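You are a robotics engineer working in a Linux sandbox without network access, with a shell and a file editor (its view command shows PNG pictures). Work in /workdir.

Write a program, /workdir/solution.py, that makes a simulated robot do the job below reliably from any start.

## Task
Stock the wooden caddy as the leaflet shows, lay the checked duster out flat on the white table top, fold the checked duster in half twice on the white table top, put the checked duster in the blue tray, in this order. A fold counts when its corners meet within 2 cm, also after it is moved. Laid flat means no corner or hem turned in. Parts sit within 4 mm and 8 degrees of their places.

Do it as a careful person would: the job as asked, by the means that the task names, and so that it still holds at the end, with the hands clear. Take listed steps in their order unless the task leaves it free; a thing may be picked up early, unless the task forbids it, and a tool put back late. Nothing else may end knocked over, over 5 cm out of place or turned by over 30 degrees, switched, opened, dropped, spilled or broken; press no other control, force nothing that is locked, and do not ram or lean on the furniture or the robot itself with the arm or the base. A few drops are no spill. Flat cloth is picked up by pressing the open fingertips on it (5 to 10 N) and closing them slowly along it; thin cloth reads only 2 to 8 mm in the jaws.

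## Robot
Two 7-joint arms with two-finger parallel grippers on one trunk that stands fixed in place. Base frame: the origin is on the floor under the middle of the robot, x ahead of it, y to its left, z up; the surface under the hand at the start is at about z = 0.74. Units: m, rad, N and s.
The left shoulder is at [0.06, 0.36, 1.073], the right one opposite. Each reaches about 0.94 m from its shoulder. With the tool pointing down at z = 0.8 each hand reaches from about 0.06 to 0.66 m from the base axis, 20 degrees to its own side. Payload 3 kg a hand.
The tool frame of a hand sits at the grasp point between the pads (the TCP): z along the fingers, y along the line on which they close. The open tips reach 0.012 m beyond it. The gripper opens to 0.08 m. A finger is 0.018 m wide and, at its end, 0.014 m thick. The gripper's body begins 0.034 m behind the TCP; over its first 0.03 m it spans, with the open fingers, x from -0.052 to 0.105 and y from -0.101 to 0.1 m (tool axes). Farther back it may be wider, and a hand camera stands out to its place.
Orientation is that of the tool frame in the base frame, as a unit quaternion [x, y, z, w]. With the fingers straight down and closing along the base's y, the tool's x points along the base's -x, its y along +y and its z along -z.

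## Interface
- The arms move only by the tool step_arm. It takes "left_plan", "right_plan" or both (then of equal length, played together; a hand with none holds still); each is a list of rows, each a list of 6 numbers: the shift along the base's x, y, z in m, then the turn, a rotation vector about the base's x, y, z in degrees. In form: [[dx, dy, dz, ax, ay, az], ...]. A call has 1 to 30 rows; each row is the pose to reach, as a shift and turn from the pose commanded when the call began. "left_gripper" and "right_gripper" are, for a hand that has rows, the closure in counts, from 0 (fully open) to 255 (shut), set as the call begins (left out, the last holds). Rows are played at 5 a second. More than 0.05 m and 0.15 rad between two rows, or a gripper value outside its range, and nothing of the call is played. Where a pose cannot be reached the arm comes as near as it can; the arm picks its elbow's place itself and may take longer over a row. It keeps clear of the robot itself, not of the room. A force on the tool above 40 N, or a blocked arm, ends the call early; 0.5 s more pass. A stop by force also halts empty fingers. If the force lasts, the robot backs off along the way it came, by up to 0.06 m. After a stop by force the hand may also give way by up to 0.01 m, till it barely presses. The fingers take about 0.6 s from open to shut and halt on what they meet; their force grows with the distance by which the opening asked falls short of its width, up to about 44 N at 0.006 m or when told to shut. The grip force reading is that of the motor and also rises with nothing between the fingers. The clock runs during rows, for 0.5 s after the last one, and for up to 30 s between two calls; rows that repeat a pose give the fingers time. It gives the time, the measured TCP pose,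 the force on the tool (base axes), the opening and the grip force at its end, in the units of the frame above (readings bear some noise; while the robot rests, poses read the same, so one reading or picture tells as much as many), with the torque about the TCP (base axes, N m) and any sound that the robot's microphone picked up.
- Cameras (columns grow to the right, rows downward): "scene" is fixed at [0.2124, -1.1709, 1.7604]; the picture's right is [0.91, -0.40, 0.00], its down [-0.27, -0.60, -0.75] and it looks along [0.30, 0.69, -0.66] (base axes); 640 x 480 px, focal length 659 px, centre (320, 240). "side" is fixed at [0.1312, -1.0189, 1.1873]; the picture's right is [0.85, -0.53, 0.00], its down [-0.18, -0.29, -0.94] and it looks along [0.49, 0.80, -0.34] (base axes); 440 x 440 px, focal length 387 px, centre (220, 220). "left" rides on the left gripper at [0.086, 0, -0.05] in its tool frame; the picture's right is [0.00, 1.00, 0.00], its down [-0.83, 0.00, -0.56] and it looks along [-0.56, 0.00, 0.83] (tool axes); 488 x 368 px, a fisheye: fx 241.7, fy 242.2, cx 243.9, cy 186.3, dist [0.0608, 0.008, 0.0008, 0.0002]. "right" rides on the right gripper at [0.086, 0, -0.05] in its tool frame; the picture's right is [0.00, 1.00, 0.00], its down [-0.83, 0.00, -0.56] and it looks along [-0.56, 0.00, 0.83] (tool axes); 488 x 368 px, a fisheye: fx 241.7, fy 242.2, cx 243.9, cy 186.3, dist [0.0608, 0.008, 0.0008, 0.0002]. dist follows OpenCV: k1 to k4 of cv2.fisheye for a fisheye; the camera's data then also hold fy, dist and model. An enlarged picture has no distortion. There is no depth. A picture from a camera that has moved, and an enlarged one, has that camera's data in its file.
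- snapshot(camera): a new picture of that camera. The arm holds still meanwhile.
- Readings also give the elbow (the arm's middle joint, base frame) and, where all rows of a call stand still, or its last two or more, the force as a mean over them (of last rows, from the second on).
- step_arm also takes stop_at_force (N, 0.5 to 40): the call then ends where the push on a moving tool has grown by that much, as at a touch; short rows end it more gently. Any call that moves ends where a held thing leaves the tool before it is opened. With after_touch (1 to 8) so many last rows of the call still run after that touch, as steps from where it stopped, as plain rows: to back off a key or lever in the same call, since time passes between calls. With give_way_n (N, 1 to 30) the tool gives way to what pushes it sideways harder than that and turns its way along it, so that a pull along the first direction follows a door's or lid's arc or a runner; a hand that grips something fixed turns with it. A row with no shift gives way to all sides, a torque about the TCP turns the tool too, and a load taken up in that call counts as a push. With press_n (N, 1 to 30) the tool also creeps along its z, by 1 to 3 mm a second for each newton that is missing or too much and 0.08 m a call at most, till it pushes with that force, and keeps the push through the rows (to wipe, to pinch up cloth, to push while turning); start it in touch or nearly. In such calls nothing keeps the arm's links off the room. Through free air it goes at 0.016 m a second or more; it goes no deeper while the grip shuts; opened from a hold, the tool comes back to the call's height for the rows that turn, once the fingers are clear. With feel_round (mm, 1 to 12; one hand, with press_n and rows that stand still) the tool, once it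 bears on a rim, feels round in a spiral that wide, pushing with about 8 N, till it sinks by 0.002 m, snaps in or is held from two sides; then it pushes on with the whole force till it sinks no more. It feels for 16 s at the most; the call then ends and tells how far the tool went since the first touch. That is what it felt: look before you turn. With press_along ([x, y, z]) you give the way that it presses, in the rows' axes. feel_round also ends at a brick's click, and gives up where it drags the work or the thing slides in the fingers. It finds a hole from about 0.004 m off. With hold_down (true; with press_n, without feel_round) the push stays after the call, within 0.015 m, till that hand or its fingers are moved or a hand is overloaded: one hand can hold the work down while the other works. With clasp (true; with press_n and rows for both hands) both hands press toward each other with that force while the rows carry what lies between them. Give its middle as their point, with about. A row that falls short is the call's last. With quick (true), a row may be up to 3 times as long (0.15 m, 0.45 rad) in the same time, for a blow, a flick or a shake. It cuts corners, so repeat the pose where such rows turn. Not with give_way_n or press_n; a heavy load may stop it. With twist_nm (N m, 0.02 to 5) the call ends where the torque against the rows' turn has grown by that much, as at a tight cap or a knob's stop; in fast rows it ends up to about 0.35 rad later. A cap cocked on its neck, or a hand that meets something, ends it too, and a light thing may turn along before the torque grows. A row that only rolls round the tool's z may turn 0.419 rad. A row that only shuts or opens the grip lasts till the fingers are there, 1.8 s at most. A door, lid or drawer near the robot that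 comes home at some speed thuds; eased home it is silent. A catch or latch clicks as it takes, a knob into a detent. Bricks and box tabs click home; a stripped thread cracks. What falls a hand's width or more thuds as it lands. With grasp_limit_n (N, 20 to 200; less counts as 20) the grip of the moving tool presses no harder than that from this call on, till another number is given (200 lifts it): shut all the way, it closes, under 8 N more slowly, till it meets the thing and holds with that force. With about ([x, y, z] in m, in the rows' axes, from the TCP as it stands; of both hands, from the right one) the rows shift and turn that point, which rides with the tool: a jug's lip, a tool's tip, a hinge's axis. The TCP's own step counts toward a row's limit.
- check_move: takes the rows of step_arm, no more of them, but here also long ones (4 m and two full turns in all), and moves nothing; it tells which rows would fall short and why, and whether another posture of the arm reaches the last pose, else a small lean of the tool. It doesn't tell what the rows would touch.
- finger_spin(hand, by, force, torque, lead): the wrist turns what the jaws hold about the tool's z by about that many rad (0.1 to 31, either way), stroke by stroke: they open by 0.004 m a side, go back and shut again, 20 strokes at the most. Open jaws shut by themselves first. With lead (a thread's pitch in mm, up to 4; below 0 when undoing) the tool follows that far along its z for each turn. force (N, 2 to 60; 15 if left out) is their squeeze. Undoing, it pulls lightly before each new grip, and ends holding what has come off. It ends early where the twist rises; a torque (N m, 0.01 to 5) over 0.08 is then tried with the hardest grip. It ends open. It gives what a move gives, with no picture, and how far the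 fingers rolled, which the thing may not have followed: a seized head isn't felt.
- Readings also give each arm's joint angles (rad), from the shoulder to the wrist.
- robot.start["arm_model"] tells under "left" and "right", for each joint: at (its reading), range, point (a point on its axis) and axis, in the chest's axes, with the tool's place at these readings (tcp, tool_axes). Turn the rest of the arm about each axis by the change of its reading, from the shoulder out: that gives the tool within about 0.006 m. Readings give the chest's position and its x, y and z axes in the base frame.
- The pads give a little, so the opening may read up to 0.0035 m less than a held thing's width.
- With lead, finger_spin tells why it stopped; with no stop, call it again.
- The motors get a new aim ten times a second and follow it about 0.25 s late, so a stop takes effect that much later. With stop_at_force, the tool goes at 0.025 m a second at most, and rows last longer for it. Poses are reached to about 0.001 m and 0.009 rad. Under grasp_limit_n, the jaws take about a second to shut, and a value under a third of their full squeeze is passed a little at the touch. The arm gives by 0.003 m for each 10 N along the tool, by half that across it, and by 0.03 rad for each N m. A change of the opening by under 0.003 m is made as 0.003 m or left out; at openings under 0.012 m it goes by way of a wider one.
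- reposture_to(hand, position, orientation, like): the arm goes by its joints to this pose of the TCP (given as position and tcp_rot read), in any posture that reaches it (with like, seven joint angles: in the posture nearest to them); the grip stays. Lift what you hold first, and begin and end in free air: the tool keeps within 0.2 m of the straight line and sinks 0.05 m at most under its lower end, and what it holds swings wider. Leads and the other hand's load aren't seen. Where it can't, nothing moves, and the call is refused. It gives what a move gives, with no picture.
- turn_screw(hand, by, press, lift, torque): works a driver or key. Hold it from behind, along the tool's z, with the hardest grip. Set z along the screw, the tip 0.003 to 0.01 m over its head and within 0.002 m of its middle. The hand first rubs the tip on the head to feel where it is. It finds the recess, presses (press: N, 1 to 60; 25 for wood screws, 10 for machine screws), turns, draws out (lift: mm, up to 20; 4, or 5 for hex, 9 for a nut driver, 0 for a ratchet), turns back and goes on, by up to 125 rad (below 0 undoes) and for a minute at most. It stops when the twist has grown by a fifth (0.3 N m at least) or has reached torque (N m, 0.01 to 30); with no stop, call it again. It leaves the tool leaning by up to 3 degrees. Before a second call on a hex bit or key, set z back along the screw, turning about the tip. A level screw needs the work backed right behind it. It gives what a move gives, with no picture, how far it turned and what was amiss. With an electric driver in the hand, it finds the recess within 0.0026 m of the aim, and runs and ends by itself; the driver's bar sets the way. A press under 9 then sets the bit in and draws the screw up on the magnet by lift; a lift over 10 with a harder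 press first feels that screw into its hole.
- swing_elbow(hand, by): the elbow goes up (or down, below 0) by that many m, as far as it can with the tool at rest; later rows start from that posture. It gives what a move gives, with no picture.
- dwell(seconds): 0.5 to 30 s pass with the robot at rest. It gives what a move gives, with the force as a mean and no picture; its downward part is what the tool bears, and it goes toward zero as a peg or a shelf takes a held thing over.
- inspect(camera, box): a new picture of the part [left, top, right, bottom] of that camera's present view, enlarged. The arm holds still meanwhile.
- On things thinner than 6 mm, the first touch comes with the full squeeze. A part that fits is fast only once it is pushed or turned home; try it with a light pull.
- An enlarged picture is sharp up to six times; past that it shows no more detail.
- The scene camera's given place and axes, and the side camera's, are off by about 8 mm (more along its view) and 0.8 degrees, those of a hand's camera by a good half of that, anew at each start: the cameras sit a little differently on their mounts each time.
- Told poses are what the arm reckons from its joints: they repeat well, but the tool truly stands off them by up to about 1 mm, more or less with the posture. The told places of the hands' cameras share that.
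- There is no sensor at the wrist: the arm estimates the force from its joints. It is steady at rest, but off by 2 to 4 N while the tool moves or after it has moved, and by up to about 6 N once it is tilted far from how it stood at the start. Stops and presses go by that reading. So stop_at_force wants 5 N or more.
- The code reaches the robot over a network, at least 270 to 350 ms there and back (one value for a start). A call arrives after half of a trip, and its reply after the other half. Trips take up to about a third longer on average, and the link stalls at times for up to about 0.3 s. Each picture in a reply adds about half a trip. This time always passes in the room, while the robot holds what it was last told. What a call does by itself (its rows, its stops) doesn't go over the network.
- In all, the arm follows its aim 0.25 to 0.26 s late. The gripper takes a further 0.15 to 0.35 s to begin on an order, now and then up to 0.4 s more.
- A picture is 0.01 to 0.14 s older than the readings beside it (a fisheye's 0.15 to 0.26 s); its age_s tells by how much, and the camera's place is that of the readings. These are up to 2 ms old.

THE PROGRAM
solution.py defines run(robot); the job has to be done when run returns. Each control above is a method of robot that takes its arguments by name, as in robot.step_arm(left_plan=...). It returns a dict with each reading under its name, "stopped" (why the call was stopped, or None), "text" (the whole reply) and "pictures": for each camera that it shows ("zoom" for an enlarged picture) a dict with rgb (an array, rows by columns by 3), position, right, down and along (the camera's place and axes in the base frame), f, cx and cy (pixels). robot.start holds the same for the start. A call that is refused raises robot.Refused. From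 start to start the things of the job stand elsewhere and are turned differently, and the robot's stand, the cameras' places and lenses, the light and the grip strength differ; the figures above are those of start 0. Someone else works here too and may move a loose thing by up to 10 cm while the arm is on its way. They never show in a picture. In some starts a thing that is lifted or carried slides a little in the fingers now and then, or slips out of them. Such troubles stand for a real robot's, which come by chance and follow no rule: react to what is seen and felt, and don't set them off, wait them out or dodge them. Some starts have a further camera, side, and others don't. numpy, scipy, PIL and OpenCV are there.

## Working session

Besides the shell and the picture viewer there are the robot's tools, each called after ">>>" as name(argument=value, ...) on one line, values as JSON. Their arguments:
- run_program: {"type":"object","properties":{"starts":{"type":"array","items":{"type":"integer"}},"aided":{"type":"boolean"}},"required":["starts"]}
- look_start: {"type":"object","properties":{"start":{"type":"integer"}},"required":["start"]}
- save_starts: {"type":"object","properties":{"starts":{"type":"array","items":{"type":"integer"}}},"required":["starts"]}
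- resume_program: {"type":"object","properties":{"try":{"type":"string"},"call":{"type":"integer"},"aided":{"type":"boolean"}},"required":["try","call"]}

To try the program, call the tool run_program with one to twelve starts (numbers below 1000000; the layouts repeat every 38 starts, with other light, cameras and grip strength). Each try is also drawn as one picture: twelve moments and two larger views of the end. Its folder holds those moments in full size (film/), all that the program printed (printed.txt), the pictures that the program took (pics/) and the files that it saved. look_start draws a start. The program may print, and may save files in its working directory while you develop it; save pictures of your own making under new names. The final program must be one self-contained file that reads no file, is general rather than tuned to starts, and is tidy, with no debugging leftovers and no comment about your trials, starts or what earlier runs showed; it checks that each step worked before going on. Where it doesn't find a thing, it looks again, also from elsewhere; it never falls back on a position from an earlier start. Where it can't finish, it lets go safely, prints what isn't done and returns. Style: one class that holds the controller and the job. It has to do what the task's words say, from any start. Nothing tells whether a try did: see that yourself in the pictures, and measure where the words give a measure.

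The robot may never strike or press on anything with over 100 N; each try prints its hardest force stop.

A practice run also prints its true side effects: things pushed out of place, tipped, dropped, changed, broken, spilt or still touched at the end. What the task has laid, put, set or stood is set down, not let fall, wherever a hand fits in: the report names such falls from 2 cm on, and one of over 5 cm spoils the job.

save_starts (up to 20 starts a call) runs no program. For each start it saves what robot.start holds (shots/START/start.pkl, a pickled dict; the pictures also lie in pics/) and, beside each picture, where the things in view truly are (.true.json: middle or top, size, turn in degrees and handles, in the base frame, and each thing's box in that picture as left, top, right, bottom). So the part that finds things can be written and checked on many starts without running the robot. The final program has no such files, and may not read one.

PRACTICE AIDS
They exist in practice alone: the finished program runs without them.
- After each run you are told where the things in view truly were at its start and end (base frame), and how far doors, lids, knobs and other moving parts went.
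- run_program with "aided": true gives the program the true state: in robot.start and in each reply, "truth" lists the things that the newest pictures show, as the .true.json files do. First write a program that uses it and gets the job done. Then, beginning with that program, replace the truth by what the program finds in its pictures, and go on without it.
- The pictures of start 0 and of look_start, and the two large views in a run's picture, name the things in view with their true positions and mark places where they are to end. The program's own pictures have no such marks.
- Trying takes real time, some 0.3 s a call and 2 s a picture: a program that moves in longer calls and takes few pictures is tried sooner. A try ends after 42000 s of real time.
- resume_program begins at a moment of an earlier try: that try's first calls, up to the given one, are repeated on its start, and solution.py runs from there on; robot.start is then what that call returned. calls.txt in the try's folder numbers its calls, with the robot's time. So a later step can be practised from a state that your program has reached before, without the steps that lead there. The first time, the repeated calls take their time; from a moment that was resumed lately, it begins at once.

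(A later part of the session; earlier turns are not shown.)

```bash
cd /workdir; for s in 1 7 2 8; do echo "=== $s"; tail -n 25 runs/021_start$s/log.txt; done; wc -l src/*.py dev/*.py
```

```text
=== 1
    m, n = a.shape[-2:]
    ^^^^
ValueError: not enough values to unpack (expected 2, got 0)

During handling of the above exception, another exception occurred:

Traceback (most recent call last):
  File "solution.py", line 1538, in run
    print('LAY',lean); held=job.pick_part(part,pk,held); job.set_down('left',held,step,job.plan_laying); p=job.loose.pop()
                                                         ~~~~~~~~~~~~^^^^^^^^^^^^^^^^^^^^^^^^^^^^^^^^^^
  File "solution.py", line 1413, in set_down
    plan = planner(hand, held, step)
  File "solution.py", line 1246, in plan_laying
    return self.plan_handling(hand, held, parts, (0.0, np.pi))
           ~~~~~~~~~~~~~~~~~~^^^^^^^^^^^^^^^^^^^^^^^^^^^^^^^^^
  File "solution.py", line 1225, in plan_handling
    low = pose_of(part) @ upright((0, 0, 0), spin) @ np.linalg.inv(held)
                                                     ~~~~~~~~~~~~~^^^^^^
numpy.linalg.LinAlgError: 0-dimensional array given. Array must be at least two-dimensional
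=== 7
    m, n = a.shape[-2:]
    ^^^^
ValueError: not enough values to unpack (expected 2, got 0)

During handling of the above exception, another exception occurred:

Traceback (most recent call last):
  File "solution.py", line 1538, in run
    print('LAY',lean); held=job.pick_part(part,pk,held); job.set_down('left',held,step,job.plan_laying); p=job.loose.pop()
                                                         ~~~~~~~~~~~~^^^^^^^^^^^^^^^^^^^^^^^^^^^^^^^^^^
  File "solution.py", line 1413, in set_down
    plan = planner(hand, held, step)
  File "solution.py", line 1246, in plan_laying
    return self.plan_handling(hand, held, parts, (0.0, np.pi))
           ~~~~~~~~~~~~~~~~~~^^^^^^^^^^^^^^^^^^^^^^^^^^^^^^^^^
  File "solution.py", line 1225, in plan_handling
    low = pose_of(part) @ upright((0, 0, 0), spin) @ np.linalg.inv(held)
                                                     ~~~~~~~~~~~~~^^^^^^
numpy.linalg.LinAlgError: 0-dimensional array given. Array must be at least two-dimensional
=== 2
    m, n = a.shape[-2:]
    ^^^^
ValueError: not enough values to unpack (expected 2, got 0)

During handling of the above exception, another exception occurred:

Traceback (most recent call last):
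  File "solution.py", line 1538, in run
    print('LAY',lean); held=job.pick_part(part,pk,held); job.set_down('left',held,step,job.plan_laying); p=job.loose.pop()
                                                         ~~~~~~~~~~~~^^^^^^^^^^^^^^^^^^^^^^^^^^^^^^^^^^
  File "solution.py", line 1413, in set_down
    plan = planner(hand, held, step)
  File "solution.py", line 1246, in plan_laying
    return self.plan_handling(hand, held, parts, (0.0, np.pi))
           ~~~~~~~~~~~~~~~~~~^^^^^^^^^^^^^^^^^^^^^^^^^^^^^^^^^
  File "solution.py", line 1225, in plan_handling
    low = pose_of(part) @ upright((0, 0, 0), spin) @ np.linalg.inv(held)
                                                     ~~~~~~~~~~~~~^^^^^^
numpy.linalg.LinAlgError: 0-dimensional array given. Array must be at least two-dimensional
=== 8
    m, n = a.shape[-2:]
    ^^^^
ValueError: not enough values to unpack (expected 2, got 0)

During handling of the above exception, another exception occurred:

Traceback (most recent call last):
  File "solution.py", line 1538, in run
    print('LAY',lean); held=job.pick_part(part,pk,held); job.set_down('left',held,step,job.plan_laying); p=job.loose.pop()
                                                         ~~~~~~~~~~~~^^^^^^^^^^^^^^^^^^^^^^^^^^^^^^^^^^
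  File "solution.py", line 1413, in set_down
    plan = planner(hand, held, step)
  File "solution.py", line 1246, in plan_laying
    return self.plan_handling(hand, held, parts, (0.0, np.pi))
           ~~~~~~~~~~~~~~~~~~^^^^^^^^^^^^^^^^^^^^^^^^^^^^^^^^^
  File "solution.py", line 1225, in plan_handling
    low = pose_of(part) @ upright((0, 0, 0), spin) @ np.linalg.inv(held)
                                                     ~~~~~~~~~~~~~^^^^^^
numpy.linalg.LinAlgError: 0-dimensional array given. Array must be at least two-dimensional
    58 src/a_head.py
   354 src/b_geometry.py
   295 src/c_control.py
   247 src/d_see.py
   258 src/e_parts.py
   264 src/f_stock.py
    85 dev/base.py
    14 dev/cam.py
    12 dev/e1.py
    22 dev/e10.py
    21 dev/e11.py
    25 dev/e12.py
    18 dev/e2.py
    17 dev/e3.py
    21 dev/e4.py
    29 dev/e5.py
    15 dev/e6.py
    17 dev/e7.py
    21 dev/e8.py
    16 dev/e9.py
    13 dev/h.py
    46 dev/hook.py
    47 dev/kin.py
     5 dev/r1.py
    16 dev/r2.py
    11 dev/r3.py
    22 dev/r4.py
  1969 total
```

```bash
cd /workdir; cat src/a_head.py src/b_geometry.py
```

```text
"""Stock the caddy, lay the duster flat, fold it twice and put it in the tray.

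Lengths are in metres and angles in radians, in the base frame unless said
otherwise. A pose is a 4 x 4 matrix; a place on the table is (x, y, yaw).
"""
import itertools
from collections import namedtuple

import cv2
import numpy as np
from scipy import ndimage
from scipy.optimize import least_squares
from scipy.spatial.transform import Rotation

HANDS = ("left", "right")
OTHER = {"left": "right", "right": "left"}
SIDE = {"left": 1.0, "right": -1.0}
FULL_OPEN = 0.08
CAMERA_SEAT = np.array([0.086, 0.0, -0.05])

TABLE_Z = 0.74
TABLE_HALF = np.array([0.352, 0.685])
WALL_GAP = 0.0
TRAY_HALF = np.array([0.145, 0.1175])
TRAY_HEIGHT = 0.035
TRAY_FLOOR = 0.004
LEAFLET_HALF_WIDTH = 0.21
LEAFLET_HEIGHT = 0.265
LEAFLET_SETBACK = 0.096
LEAFLET_DEPTH = 0.193

HUES = {"red": 2, "amber": 32, "yellow": 49, "green": 141, "blue": 221}
BOARD_HALF = np.array([0.066, 0.126])
BOARD_Z = TABLE_Z + 0.018
PEG_RADIUS, PEG_Z, DISC_RADIUS = 0.005, TABLE_Z + 0.07, 0.026
HOLE_RADIUS, HOLE_Z, DOT_RADIUS, DOT_X = 0.0173, TABLE_Z + 0.006, 0.0063, -0.056
POST_RADIUS, POST_Z, POST_XY = 0.014, TABLE_Z + 0.08, (-0.031, -0.088)
CARRY_Z = POST_Z + 0.02
JAW_PLAY = 0.011
SPINS = np.radians(np.arange(0, 360, 10))
HEAP_Z = TABLE_Z + 0.07

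# A round part: its radius, the radius of its bore, its height, its outer rims as (radius, height),
# how high over its foot it is gripped, and the height at which it enters its seat.
Shape = namedtuple("Shape", "name radius bore height rims grip mouth")
SPOOL = Shape("spool", 0.022, 0.0058, 0.044, ((0.022, 0.0), (0.022, 0.044)), 0.033, PEG_Z)
POT = Shape("pot", 0.018, 0.0, 0.048, ((0.016, 0.002), (0.018, 0.039), (0.018, 0.048)), 0.041, BOARD_Z)
ROLL = Shape("tape roll", 0.027, 0.017, 0.019, ((0.027, 0.0), (0.027, 0.019)), 0.02, POST_Z)

# A part: where its foot is and which way its axis points. The leaflet's steps give that in the caddy's frame.
Part = namedtuple("Part", "colour shape spot axis", defaults=[(0.0, 0.0, 1.0)])
STOCK = (Part("green", SPOOL, (0.036, -0.093, BOARD_Z)), Part("yellow", SPOOL, (0.036, -0.031, BOARD_Z)),
         Part("red", SPOOL, (0.036, 0.031, BOARD_Z)), Part("white", SPOOL, (0.036, 0.093, BOARD_Z)),
         Part("yellow", POT, (-0.028, -0.019, HOLE_Z)), Part("red", POT, (-0.028, 0.037, HOLE_Z)),
         Part("blue", POT, (-0.028, 0.093, HOLE_Z)),
         *(Part("amber", ROLL, (*POST_XY, BOARD_Z + below * ROLL.height)) for below in range(3)))


def unit(vector):
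    """The vector (or each vector of an array) scaled to length one."""
    vector = np.asarray(vector, float)
    return vector / np.maximum(np.linalg.norm(vector, axis=-1, keepdims=True), 1e-12)


def length(vector):
    """The length of a vector, or of each vector of an array."""
    return np.linalg.norm(vector, axis=-1)


def heading(angle):
    """The level unit vector of a yaw angle."""
    return np.stack([np.cos(angle), np.sin(angle)], -1)


def bearing(vector):
    """The yaw angle of a level vector."""
    vector = np.asarray(vector)
    return np.arctan2(vector[..., 1], vector[..., 0])


def leftward(vector):
    """A level vector turned by a quarter turn to the left."""
    return np.stack([-vector[..., 1], vector[..., 0]], -1)


def wrap(angle):
    """The angle brought into -pi to pi."""
    return (angle + np.pi) % (2 * np.pi) - np.pi


def at_height(xy, z):
    """Level points with a height added."""
    xy = np.asarray(xy, float)[..., :2]
    return np.concatenate([xy, np.broadcast_to(z, xy.shape[:-1])[..., None]], -1)


def to_base(place, points):
    """Points given in the frame of a place (or of many places), in the base frame."""
    place, points = np.asarray(place, float), np.asarray(points, float)
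    ahead = heading(place[..., 2])
    xy = place[..., :2] + points[..., :1] * ahead + points[..., 1:2] * leftward(ahead)
    return xy if points.shape[-1] == 2 else at_height(xy, points[..., 2])


def to_local(place, points):
    """Level points of the base frame, in the frame of a place."""
    place = np.asarray(place, float)
    offset, ahead = np.asarray(points)[..., :2] - place[..., :2], heading(place[..., 2])
    return np.stack([(offset * ahead).sum(-1), (offset * leftward(ahead)).sum(-1)], -1)


def within(place, half, points):
    """Which points lie over the rectangle of these half sides at a place."""
    return (np.abs(to_local(place, points)) < half).all(-1)


def rigid(rotation, position):
    """The pose with this rotation matrix and position."""
    result = np.eye(4)
    result[:3, :3], result[:3, 3] = rotation, position
    return result


def upright(position, yaw=0.0):
    """The pose at a position that is only turned about the vertical."""
    return rigid(Rotation.from_rotvec([0.0, 0.0, yaw]).as_matrix(), position)


def transform(frame, points):
    """Points carried along by a pose."""
    return np.asarray(points) @ frame[:3, :3].T + frame[:3, 3]


def tool_pose(position, yaw=0.0, lean=(0.0, 0.0)):
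    """A hand with its fingers down, its camera facing yaw and its jaws closing across that.

    lean is a level vector: the fingers point that way, tilted by its length.
    """
    tilt = Rotation.from_rotvec([lean[1], -lean[0], 0.0]) * Rotation.from_rotvec([0.0, 0.0, yaw])
    return rigid(tilt.as_matrix() @ np.diag([-1.0, 1.0, -1.0]), position)


def camera_pose(eye, yaw, lean):
    """The tool pose, turned as in tool_pose, that has the hand's camera at eye."""
    pose = tool_pose(eye, yaw, lean)
    return rigid(pose[:3, :3], transform(pose, -CAMERA_SEAT))


def shifted(pose, up=0.0, level=(0.0, 0.0)):
    """The pose moved upward and along a level vector."""
    return rigid(pose[:3, :3], pose[:3, 3] + [level[0], level[1], up])


def turn_between(first, second):
    """The rotation vectors that take the first poses' axes to the second's."""
    change = second[..., :3, :3] @ np.swapaxes(first[..., :3, :3], -1, -2)
    return Rotation.from_matrix(change.reshape(-1, 3, 3)).as_rotvec().reshape(change.shape[:-1])


def subdivide(paths, step, swing):
    """Paths (per hand: alternatives x waypoints) cut into short moves that keep in step."""
    pieces = {hand: [path[:, :1]] for hand, path in paths.items()}
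    for k in range(1, next(iter(paths.values())).shape[1]):
        legs = {hand: (path[:, k, :3, 3] - path[:, k - 1, :3, 3], turn_between(path[:, k - 1], path[:, k]))
                for hand, path in paths.items()}
        count = 1 + int(max(max(length(shift).max() / step, length(turn).max() / swing)
                            for shift, turn in legs.values()))
        for hand, (shift, turn) in legs.items():
            for share in np.arange(1, count + 1) / count:
                poses = paths[hand][:, k - 1].copy()
                poses[:, :3, :3] = Rotation.from_rotvec(share * turn).as_matrix() @ poses[:, :3, :3]
                poses[:, :3, 3] += share * shift
                pieces[hand].append(poses[:, None])
    return {hand: np.concatenate(poses, 1) for hand, poses in pieces.items()}


def block(place, half, top, radius=0.0):
    """An obstacle: a box with rounded upright edges that stands on the floor."""
    return np.array([*place, *half, radius, top], float)


def side_gap(obstacle, points):
    """The level distance of points from an obstacle, below zero inside it."""
    beyond = np.abs(to_local(obstacle[:3], points)) - obstacle[3:5]
    return length(np.maximum(beyond, 0)) + np.minimum(beyond.max(-1), 0) - obstacle[5]


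def gap(obstacles, points):
    """The distance of points from the nearest obstacle, below zero inside one."""
    least = np.full(points.shape[:-1], 1.0)
    for obstacle in obstacles:
        near = points[..., 2] < obstacle[6] + 0.12
        aside, above = side_gap(obstacle, points[near]), points[near][:, 2] - obstacle[6]
        distance = np.hypot(np.maximum(aside, 0), np.maximum(above, 0)) + np.minimum(np.maximum(aside, above), 0)
        least[near] = np.minimum(least[near], distance)
    return least


def rectangle(half):
    """The corners of a rectangle about the origin, anticlockwise."""
    return np.array([[1, 1], [-1, 1], [-1, -1], [1, -1]]) * np.asarray(half, float)


def along_sides(corners, count=24):
    """Points spread over the sides of a polygon: the first of each side, then the second, and so on."""
    return np.concatenate(np.linspace(corners, np.roll(corners, -1, 0), count))


def grid(*axes):
    """All combinations of the values on the axes, one a row."""
    return np.stack(np.meshgrid(*axes, indexing="ij"), -1).reshape(-1, len(axes))


def project(view, points):
    """The pixels at which a view shows points."""
    local = (np.asarray(points) - view["frame"][:3, 3]) @ view["frame"][:3, :3]
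    if view["dist"] is None:
        scale = 1 / np.maximum(local[..., 2], 1e-4)
    else:
        radius = np.maximum(np.hypot(local[..., 0], local[..., 1]), 1e-9)
        angle = np.arctan2(radius, local[..., 2])
        scale = angle * np.polyval([*view["dist"][::-1], 1.0], angle ** 2) / radius
    return view["centre"] + view["focal"] * local[..., :2] * scale[..., None]


def sight_lines(view, pixels):
    """The directions in which a view's pixels look."""
    flat = (np.asarray(pixels, float) - view["centre"]) / view["focal"]
    if view["dist"] is None:
        local = unit(at_height(flat, 1.0))
    else:
        angles = np.linspace(0, 1.6, 800)
        angle = np.interp(length(flat), angles * np.polyval([*view["dist"][::-1], 1.0], angles ** 2), angles)
        local = at_height(unit(flat) * np.sin(angle)[..., None], np.cos(angle))
    return local @ view["frame"][:3, :3].T


def ground(view):
    """Where the sight line of each pixel of a view meets the plane of the table."""
    rows, columns = view["image"].shape[:2]
    lines = sight_lines(view, np.stack(np.meshgrid(np.arange(columns), np.arange(rows)), -1))
    eye = view["frame"][:3, 3]
    return eye + lines * (TABLE_Z - eye[2]) / np.minimum(lines[..., 2:], -0.01)


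def sample(view, points, image=None):
    """What a view (or an image made of it) shows at points; NaN where they are hidden."""
    image = view["image"] if image is None else image
    pixels = project(view, points).astype(np.float32)
    count = pixels.size // 2
    rows = np.resize(pixels, (count // 1024 + 1, 1024, 2))
    values = cv2.remap(image, rows, None, cv2.INTER_LINEAR, borderValue=(np.nan,) * 4)
    return values.reshape(-1, *image.shape[2:])[:count].reshape(*pixels.shape[:-1], *image.shape[2:])


def level_grid(centre, reach, step, z):
    """A square raster of points about a centre; columns run along x and rows along y."""
    ticks = np.arange(-round(reach / step), round(reach / step) + 1) * step
    return at_height(np.stack(np.meshgrid(ticks, ticks), -1) + np.asarray(centre)[:2], z)


def lightness(image):
    """High on the table and on most things on it, low on the green walls and the dark floor."""
    red, green, blue = np.moveaxis(np.log(image + 8), -1, 0)
    return np.maximum(red, blue) - 5 * np.clip(np.minimum(green - red, 3 * (green - blue)), 0, 0.2)


def blueness(image):
    """High on what is blue."""
    return 2 * np.clip(np.log((image[..., 2] + 8) / (image[..., :2].max(-1) + 8)), 0, 0.5)


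def tint(image, colour):
    """From 0 to 1: how clearly each pixel has a colour. White stands for any light grey."""
    hue, saturation, value = np.moveaxis(cv2.cvtColor(np.nan_to_num(image), cv2.COLOR_RGB2HSV), -1, 0)
    if colour == "white":
        share = np.clip((0.25 - saturation) / 0.1, 0, 1) * np.clip((value - 70) / 40, 0, 1)
    else:
        least = 0.25 if colour == "amber" else 0.35
        off = np.abs((hue - HUES[colour] + 180) % 360 - 180)
        share = np.clip((saturation - least) / 0.15, 0, 1) * np.clip((11 - off) / 4, 0, 1) * (value > 25)
    return np.where(np.isfinite(image[..., 0]), share, np.nan).astype(np.float32)


def reddish(image):
    """From 0 to 1: how clearly each pixel is red or pink, as three in four of the duster's checks are."""
    red, green, blue = np.moveaxis(np.log(image + 8), -1, 0)
    return np.clip((red - green - 1.5 * np.abs(green - blue) - 0.05) / 0.08, 0, 1)


def ring_mean(image, inner, outer):
    """At each pixel, the mean of an image between two radii (in pixels)."""
    distance = length(level_grid((0, 0), outer + 1, 1, 0))
    ring = np.clip(np.minimum(outer - distance, distance - inner) + 0.5, 0, 1)
    return cv2.filter2D(image, -1, ring / ring.sum())


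def circle(centre, radius, count=40):
    """Points on a level circle."""
    return np.asarray(centre) + at_height(radius * heading(np.linspace(0, 2 * np.pi, count, endpoint=False)), 0.0)


def rim(centre, radius, count=40):
    """Short strokes (pairs of points) along a level circle."""
    points = circle(centre, radius, count)
    return np.stack([points, points + 0.01 * at_height(leftward(points - centre), 0.0)], 1)


def pose_of(part):
    """The pose of a part (or of many), with z along its axis and y level."""
    axis = unit(part.axis)
    across = at_height(leftward(heading(bearing(axis))), 0.0)
    pose = np.tile(np.eye(4), (*axis.shape[:-1], 1, 1))
    pose[..., :3, :] = np.stack([np.cross(across, axis), across, axis, part.spot], -1)
    return pose


def middle_of(part):
    """The middle of a part."""
    return part.spot + unit(part.axis) * part.shape.height / 2


def flipped(part):
    """A part turned end over end."""
    return part._replace(spot=2 * middle_of(part) - part.spot, axis=-unit(part.axis))


def stands(part):
    """Whether a part stands upright on the table."""
    return part.axis[2] > 0.99 and part.spot[2] < TABLE_Z + 0.002


def hull_of(part, margin=0.003):
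    """Points that span a part (or each of many)."""
    points = np.vstack([circle([0, 0, up + np.sign(up - 0.01) * margin], radius + margin, 24)
                        for radius, up in part.shape.rims])
    pose = pose_of(part)
    return points @ np.swapaxes(pose[..., :3, :3], -1, -2) + pose[..., None, :3, 3]


def block_of(part):
    """A part as an obstacle."""
    rise, level, (_, radius, _, height, *_) = abs(part.axis[2]), length(part.axis[:2]), part.shape
    return block([*middle_of(part)[:2], bearing(part.axis)], (level * height / 2, (1 - rise) * radius),
                 middle_of(part)[2] + rise * height / 2 + level * radius, rise * radius)


def hull_of_block(obstacle, margin=0.003):
    """Points that span what stands of an obstacle above the table."""
    rounded = circle([0, 0, 0], obstacle[5] + margin, 12)[:, :2]
    outline = to_base(obstacle[:3], np.concatenate(along_sides(rectangle(obstacle[3:5]), 6)[:, None] + rounded))
    return np.vstack([at_height(outline, TABLE_Z), at_height(outline, obstacle[6] + margin)])


def covered(view, hulls):
    """The pixels of a view that convex bodies, each given by points, take up."""
    mask = np.zeros(view["image"].shape[:2], np.uint8)
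    for points in hulls:
        pixels = np.clip(np.round(project(view, points)), -5000, 5000).astype(np.int32)
        cv2.fillConvexPoly(mask, cv2.convexHull(pixels), 1)
    return mask > 0


def best_place(rate, places, step, finest, size):
    """Search from places, about step apart, for the one that rate(places, step) likes best.

    rate gives a row of marks for each place. Gives the place and its marks.
    """
    while True:
        marks = rate(places, step)
        order = np.argsort(-marks.sum(1))
        if step < finest:
            return places[order[0]], marks[order[0]]
        step /= 1.6
        nearby = grid(*[np.linspace(-step, step, 4)] * 3) / [1, 1, size]
        places = (places[order[:16], None] + nearby).reshape(-1, 3)


def fit_edges(view, strokes, pose, freedom, reaches=(6, 4, 2.5, 2)):
    """Move a body till its edges, given as strokes in its own frame, lie on those of a view.

    freedom tells how far it may shift along and turn about its own axes; reaches are in pixels.
    Gives its pose and the share of the strokes in sight that lie on an edge.
    """
    image, free = view["image"] - 0.55 * view["image"].mean(-1, keepdims=True), np.flatnonzero(freedom)

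    def posed(amounts):
        change = np.zeros(6)
        change[free] = amounts * np.asarray(freedom)[free]
        return pose @ rigid(Rotation.from_rotvec(change[3:]).as_matrix(), change[:3])

    def misses(amounts, points, edges, normals):
        return np.r_[((project(view, transform(posed(amounts), points)) - edges) * normals).sum(1), 0.3 * amounts]

    amounts = np.zeros(len(free))
    for reach in reaches:
        pixels, ticks = project(view, transform(posed(amounts), strokes)), np.arange(-reach, reach + 0.1, 0.25)
        normals = unit(leftward(pixels[:, 1] - pixels[:, 0]))
        ahead, behind = (cv2.remap(image, np.float32(pixels[:, :1] + (ticks + way)[:, None] * normals[:, None]),
                                   None, cv2.INTER_LINEAR, borderValue=(np.nan,) * 4) for way in (1.0, -1.0))
        steps = length(ahead - behind)
        seen, steps = np.isfinite(steps).all(1), np.nan_to_num(steps)
        peaks = ticks[steps.argmax(1)]
        weights = np.maximum(steps - 0.7 * steps.max(1, keepdims=True), 0) * (np.abs(ticks - peaks[:, None]) < 1.6)
        edges = pixels[:, 0] + (weights @ ticks / (weights.sum(1) + 1e-9))[:, None] * normals
        clear = seen & (steps.max(1) > 3.5) & (np.abs(peaks) < reach)
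        best = least_squares(misses, amounts, args=(strokes[clear, 0], edges[clear], normals[clear]),
                             loss="cauchy", f_scale=reach / 8, max_nfev=20)
        amounts = best.x
    return posed(amounts), (np.abs(best.fun[:clear.sum()]) < 0.7).sum() / max(seen.sum(), 0.3 * len(strokes))
```

```bash
cd /workdir; cat src/c_control.py
```

```text
class Job:
    """The controller of the two arms, and the job that it does.

    A step that cannot go on raises RuntimeError; its caller tries again or gives up.
    """

    def __init__(self, robot):
        self.robot = robot
        self.readings = dict(robot.start)
        self.arms = {hand: self.arm_model(hand) for hand in HANDS}
        self.aim = {hand: self.pose(hand) for hand in HANDS}
        self.mount = {hand: np.eye(4) for hand in HANDS}
        self.rest, self.gains, self.saved = {}, {}, {}
        self.table = self.tray = self.leaflet = self.caddy = self.heap = None
        self.loose, self.seated = [], []
        self.load = {hand: np.empty((0, 4)) for hand in HANDS}

    # ------------------------------------------------------------ readings and moves

    def pose(self, hand):
        """The measured pose of a hand."""
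        return rigid(Rotation.from_quat(self.readings[hand + "_tcp_rot"]).as_matrix(),
                     self.readings[hand + "_position"])

    def joints(self, hand):
        """The measured joint angles of an arm."""
        return np.array(self.readings[hand + "_joint angles"], float)

    def opening(self, hand):
        """The measured gap between a hand's pads."""
        return float(self.readings[hand + "_gripper_width"])

    def order(self, control, **arguments):
        """Call one of the robot's controls and keep its readings."""
        try:
            reply = getattr(self.robot, control)(**arguments)
        except self.robot.Refused as refusal:
            raise RuntimeError(f"{control} was refused: {refusal}") from refusal
        self.readings.update(reply)
        return reply

    def move(self, paths, step=0.04, settle=0, opening=None, **options):
        """Take hands along straight lines through their waypoints, in step.

        Returns whether a touch ended the move. Without options that ask for
        touch, a stop or a missed goal raises RuntimeError.
        """
        rows = subdivide({hand: np.array([[self.aim[hand], *path, *path[-1:] * settle]])
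                          for hand, path in paths.items()}, step, 0.14)
        for first in range(1, next(iter(rows.values())).shape[1], 30):
            arguments = dict(options)
            for hand in paths:
                poses, start = rows[hand][0, first:first + 30], self.aim[hand]
                arguments[hand + "_plan"] = np.hstack([poses[:, :3, 3] - start[:3, 3],
                                                       np.degrees(turn_between(start, poses))]).tolist()
                if opening is not None:
                    arguments[hand + "_gripper"] = int(round(255 * (1 - opening / FULL_OPEN)))
            reply = self.order("step_arm", **arguments)
            short = "out of reach" in reply["text"]
            for hand in paths:
                strayed = reply["stopped"] or short or "press_n" in options
                self.aim[hand] = self.pose(hand) if strayed else rows[hand][0, first:first + 30][-1]
            if short or (reply["stopped"] and not {"stop_at_force", "press_n"} & set(options)):
                raise RuntimeError(reply["stopped"] or "a pose was out of reach")
            if reply["stopped"]:
                return True
        return False

    def set_jaws(self, hands, opening, **options):
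        """Open or shut the jaws of hands that stay where they are."""
        self.move({hand: [self.aim[hand]] for hand in hands}, opening=opening, **options)

    def travel(self, hand, goal):
        """Take an arm through free air to the joint angles goal, if need be by a detour."""
        start = self.joints(hand)
        if np.abs(goal - start).max() < 0.02:
            return
        ends = np.array([start, goal])
        routes = [[]]
        for rise in (0.07, 0.16):
            raised = np.array([shifted(pose, rise) for pose in self.flange(hand, ends)])
            above = self.solve(hand, ends, raised, 8)[0]
            routes += [[above[0]], [above[1]], [above[0], above[1]]]
        if hand in self.rest:
            routes += [[self.rest[hand]], [above[0], self.rest[hand], above[1]]]
        rooms = [self.route_room(hand, [start, *route, goal]) for route in routes]
        wanted = min(0.025, max(rooms) - 0.002)
        if max(rooms) < min(0.002, self.route_room(hand, [start, start]) - 0.002):
            raise RuntimeError(f"the {hand} arm has no free way")
        for posture in [*next(route for route, room in zip(routes, rooms) if room >= wanted), goal]:
            self.reposture(hand, posture)

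    def reposture(self, hand, posture):
        """Turn an arm's joints evenly to a posture, in two legs if the tool would swing wide."""
        joints = np.linspace(self.joints(hand), posture, 13)
        poses = self.flange(hand, joints)
        tips = poses[:, :3, 3]
        if (min(tips[[0, -1], 2]) - tips[:, 2].min() > 0.035
                or length(tips - np.linspace(tips[0], tips[-1], 13)).max() > 0.15):
            self.reposture(hand, joints[6])
        reply = self.order("reposture_to", hand=hand, position=tips[-1].tolist(), like=posture.tolist(),
                           orientation=Rotation.from_matrix(poses[-1, :3, :3]).as_quat().tolist())
        self.aim[hand] = self.pose(hand) if reply["stopped"] else poses[-1]
        if reply["stopped"]:
            raise RuntimeError(reply["stopped"])

    def park(self, hand):
        """Draw an arm back to its own side, clear of the work."""
        if hand not in self.rest:
            shoulder, side = self.arms[hand]["points"][0, :2], SIDE[hand]
            choices = [(abs(swing - 0.6) + 4 * reach,
                        [tool_pose(at_height(shoulder + reach * heading(side * swing), TABLE_Z + 0.3), side * swing)])
                       for swing in np.arange(-0.6, 0.9, 0.15) for reach in (0.33, 0.39)]
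            found = self.plan({hand: choices}, margin=0.04)
            if found is None:
                raise RuntimeError(f"the {hand} arm has no place to wait")
            self.rest[hand] = found[hand]["posture"]
        self.travel(hand, self.rest[hand])

    # ------------------------------------------------------------ arm model and planning

    def arm_model(self, hand):
        """The joints of an arm in the base frame, and balls that fill its links."""
        told = self.robot.start["arm_model"][hand]
        chest = rigid(np.transpose(self.robot.start["chest axes"]), self.robot.start["chest position"])
        points, axes = transform(chest, told["point"]), unit(np.array(told["axis"]) @ chest[:3, :3].T)
        tool = chest @ rigid(Rotation.from_matrix(np.transpose(told["tool_axes"])).as_matrix(), told["tcp"])
        upper = unit(points[2] - points[1])
        fore = axes[4] * np.sign(axes[4] @ (points[4] - points[3]))
        inward, fingers = -SIDE[hand] * axes[5], tool[:3, 2]
        hub = tool[:3, 3] + fingers * ((points[5] - tool[:3, 3]) @ fingers)
        balls = [(2, points[1] + along * upper, 0.06) for along in (0.12, 0.22)]
        balls += [(3, points[3] + across * axes[3], 0.057) for across in (-0.06, 0.0, 0.06)]
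        balls += [(4, points[4] - back * fore + across * inward, radius) for back, across, radius in (
            (0.29, 0.0, 0.06), (0.22, 0.0, 0.06), (0.17, 0.045, 0.05), (0.12, 0.075, 0.038),
            (0.07, 0.085, 0.038), (0.0, 0.08, 0.052), (0.0, 0.04, 0.05), (0.0, -0.005, 0.05))]
        balls += [(5, hub + along * fingers, 0.047) for along in (-0.035, 0.0, 0.04, 0.075)]
        low, high = np.transpose(told["range"])
        return {"zero": np.array(told["at"]), "low": low + 0.04, "high": high - 0.04, "points": points, "axes": axes,
                "tool": tool, "links": np.array([ball[0] for ball in balls]),
                "balls": np.array([[*ball[1], ball[2]] for ball in balls])}

    @staticmethod
    def gripper_balls(opening):
        """Balls (x, y, z, radius in the tool frame) that fill the gripper; the fingers come first."""
        fingers = [(0.0, side * (opening / 2 + out), z, radius)
                   for out, z, radius in ((0.007, 0.004, 0.0085), (0.008, -0.008, 0.009),
                                          (0.013, -0.02, 0.01), (0.016, -0.032, 0.012)) for side in (-1, 1)]
        body = [(0.0, y, -0.057, 0.023) for y in np.linspace(-0.081, 0.081, 9)]
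        body += [(0.0, y, -0.09, 0.026) for y in np.linspace(-0.078, 0.078, 5)]
        fittings = [(-0.034, 0.0, -0.064, 0.024), (0.089, 0.0, -0.067, 0.021), (0.056, 0.0, -0.087, 0.014),
                    (-0.048, 0.048, -0.135, 0.026), (-0.048, -0.048, -0.135, 0.026)]
        return np.array(fingers + body + fittings)

    def link_frames(self, hand, joints):
        """How each link has moved from the model's posture, for rows of joint angles."""
        arm = self.arms[hand]
        turns = (joints - arm["zero"])[..., None] * arm["axes"]
        frames = np.zeros((len(joints), 7, 4, 4))
        frames[..., :3, :3] = Rotation.from_rotvec(turns.reshape(-1, 3)).as_matrix().reshape(-1, 7, 3, 3)
        frames[..., :3, 3] = arm["points"] - np.einsum("nkij,kj->nki", frames[..., :3, :3], arm["points"])
        frames[..., 3, 3] = 1
        for k in range(1, 7):
            frames[:, k] = frames[:, k - 1] @ frames[:, k]
        return frames

    def flange(self, hand, joints):
        """The tool poses for rows of joint angles."""
        return self.link_frames(hand, joints)[:, 6] @ self.arms[hand]["tool"]

    def body(self, hand, joints, opening, laden=False):
        """Centres (per row of joint angles) and radii of the balls of gripper, arm and, if laden, what it holds."""
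        arm, gripper = self.arms[hand], self.gripper_balls(opening)
        gripper = np.vstack([gripper, self.load[hand]]) if laden else gripper
        centres = np.vstack([transform(arm["tool"], gripper[:, :3]), arm["balls"][:, :3]])
        frames = self.link_frames(hand, joints)[:, np.r_[np.full(len(gripper), 6), arm["links"]], :3]
        return (np.einsum("nkij,kj->nki", frames[..., :3], centres) + frames[..., 3],
                np.r_[gripper[:, 3], arm["balls"][:, 3]])

    def solve(self, hand, joints, goals, rounds):
        """Move rows of joint angles by the least change toward poses; also tells which get there."""
        arm = self.arms[hand]
        for remaining in range(rounds, -1, -1):
            frames = self.link_frames(hand, joints)
            tools = frames[:, 6] @ arm["tool"]
            error = np.hstack([goals[:, :3, 3] - tools[:, :3, 3], 0.3 * turn_between(tools, goals)])
            if remaining == 0 or np.abs(error).max() < 1e-5:
                break
            axes = np.einsum("nkij,kj->nki", frames[..., :3, :3], arm["axes"])
            points = np.einsum("nkij,kj->nki", frames[..., :3, :3], arm["points"]) + frames[..., :3, 3]
            rates = np.concatenate([np.cross(axes, tools[:, None, :3, 3] - points), 0.3 * axes], 2)
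            normal = rates.transpose(0, 2, 1) @ rates + 1e-4 * np.eye(6)
            change = (rates @ np.linalg.solve(normal, error[..., None]))[..., 0]
            change /= np.maximum(np.abs(change).max(1, keepdims=True) / 0.5, 1)
            joints = np.clip(joints + change, arm["low"], arm["high"])
        wrist = frames[:, 4, :3, :3] @ arm["points"][4] + frames[:, 4, :3, 3]
        return joints, (length(error) < 0.001) & (length(wrist - arm["points"][0]) < 0.711)

    def obstacles(self, without=None):
        """All that the arms must keep off but the table top; without is a part to leave out."""
        found = [block([*to_base(self.table, way * (TABLE_HALF + WALL_GAP + 2)), self.table[2]], (2, 2), 3.0)
                 for way in np.eye(2)]
        if self.leaflet is None:
            found.append(block([*to_base(self.table, [0.22, 0]), self.table[2]], (0.12, TABLE_HALF[1]),
                               TABLE_Z + LEAFLET_HEIGHT))
        for share in np.linspace(0, 1, 8, endpoint=False) if self.leaflet is not None else ():
            front = share * LEAFLET_SETBACK
            found.append(block([*to_base(self.leaflet, [(front + LEAFLET_DEPTH) / 2, 0]), self.leaflet[2]],
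                               ((LEAFLET_DEPTH - front) / 2, LEAFLET_HALF_WIDTH),
                               TABLE_Z + (share + 0.125) * LEAFLET_HEIGHT))
        for way in np.vstack([np.eye(2), -np.eye(2)]) if self.tray is not None else ():
            found.append(block([*to_base(self.tray, way * (TRAY_HALF - 0.002)), self.tray[2]],
                               np.where(way, 0.002, TRAY_HALF), TABLE_Z + TRAY_HEIGHT))
        return found + self.caddy_obstacles(without)

    def room(self, centres, radii, obstacles):
        """How far rows of balls keep from obstacles and, the fingers apart, from the table."""
        over_table = (centres[..., 8:, 2] - radii[8:]).min(-1) - TABLE_Z
        return np.minimum((gap(obstacles, centres) - radii).min(-1), over_table)

    @staticmethod
    def room_between(first, second):
        """How far two arms, each given as centres and radii, keep apart beyond what the robot demands."""
        distance = length(first[0][..., :, None, :] - second[0][..., None, :, :])
        return (distance - first[1][:, None] - second[1]).min((-1, -2)) - 0.025

    def idle_body(self, hand):
        """The balls of an arm as it stands."""
        return self.body(hand, self.joints(hand)[None], self.opening(hand))

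    def route_room(self, hand, postures):
        """The least room on a way by the joints through postures."""
        joints = np.vstack([np.linspace(start, end, 24) for start, end in zip(postures, postures[1:])])
        centres, radii = body = self.body(hand, joints, self.opening(hand), laden=True)
        return min(self.room(*body, self.obstacles()).min(), (centres[..., 2] - radii).min() - TABLE_Z,
                   self.room_between(body, self.idle_body(OTHER[hand])).min())

    def trace(self, hand, paths, elbows):
        """The joint angles along finely cut paths, and which of the paths the arm can follow."""
        side, first = SIDE[hand], paths[:, 0]
        toward = bearing(first[:, :2, 3] - 0.2 * first[:, :2, 2] - self.arms[hand]["points"][0, :2])
        roll = side * (bearing(first[:, :2, 1] - leftward(first[:, :2, 0])) - np.pi / 2 - toward)
        middle = (self.arms[hand]["low"][6] + self.arms[hand]["high"][6]) / 2
        joints = np.tile([0.0, 0.4, 0.0, 1.9, 0.0, 0.9, 0.0], (len(paths), 1))
        joints[:, 0], joints[:, 2] = -side * toward - 0.8 * elbows, elbows
        joints[:, 6] = middle + wrap(roll - middle)
        joints, able = self.solve(hand, joints, first, 14)
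        course = np.repeat(joints[:, None], paths.shape[1], 1)
        for k in range(1, paths.shape[1]):
            live = np.flatnonzero(able)
            if len(live):
                course[live, k], able[live] = self.solve(hand, course[live, k - 1], paths[live, k], 3)
        return course, able

    def plan(self, choices, opening=FULL_OPEN, margin=0.01, obstacles=None):
        """The cheapest of each hand's (cost, waypoints) choices that the arms can follow together.

        Gives, per hand, the choice's index, path, cost and starting posture, or None.
        """
        obstacles = self.obstacles() if obstacles is None else obstacles
        fine = subdivide({hand: np.array([path for _, path in options]) for hand, options in choices.items()},
                         0.06, 0.35)
        ranked = {}
        for hand, options in choices.items():
            index, elbows = np.tile(np.arange(len(options)), 3), np.repeat([0.0, -0.7, 0.7], len(options))
            course, able = self.trace(hand, fine[hand][index], elbows)
            if not able.any():
                return None
            course, index, elbows = course[able], index[able], elbows[able]
            centres, radii = self.body(hand, course.reshape(-1, 7), opening)
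            centres = centres.reshape(*course.shape[:2], -1, 3)
            room = self.room(centres, radii, obstacles).min(1)
            cost = (np.array([options[i][0] for i in index]) + 0.2 * np.abs(elbows)
                    + 40 * np.maximum(margin + 0.012 - room, 0) + 0.02 * length(course[:, 0] - self.joints(hand)))
            ranked[hand] = [{"index": index[i], "path": options[index[i]][1], "cost": cost[i],
                             "posture": course[i, 0], "body": (centres[i], radii)}
                            for i in np.argsort(cost) if room[i] >= margin][:40]
        for picks in sorted(itertools.product(*ranked.values()), key=lambda ps: sum(p["cost"] for p in ps)):
            bodies = [pick["body"] for pick in picks]
            idle = OTHER[next(iter(choices))]
            if len(picks) == 1:
                bodies.append(self.body(idle, self.rest.get(idle, self.joints(idle))[None], FULL_OPEN))
            if self.room_between(*[(c[:1], r) for c, r in bodies]).min() > 0.005 \
                    and self.room_between(*bodies).min() > 0.005:
                return dict(zip(choices, picks))
        return None

    def take_up(self, plan):
        """Bring the arms to the start of a plan; an arm that has no part in it waits aside."""
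        for hand in HANDS:
            if hand not in plan:
                self.park(hand)
        for hand in sorted(plan, key=lambda h: -self.route_room(h, [self.joints(h), plan[h]["posture"]])):
            self.travel(hand, plan[hand]["posture"])
```

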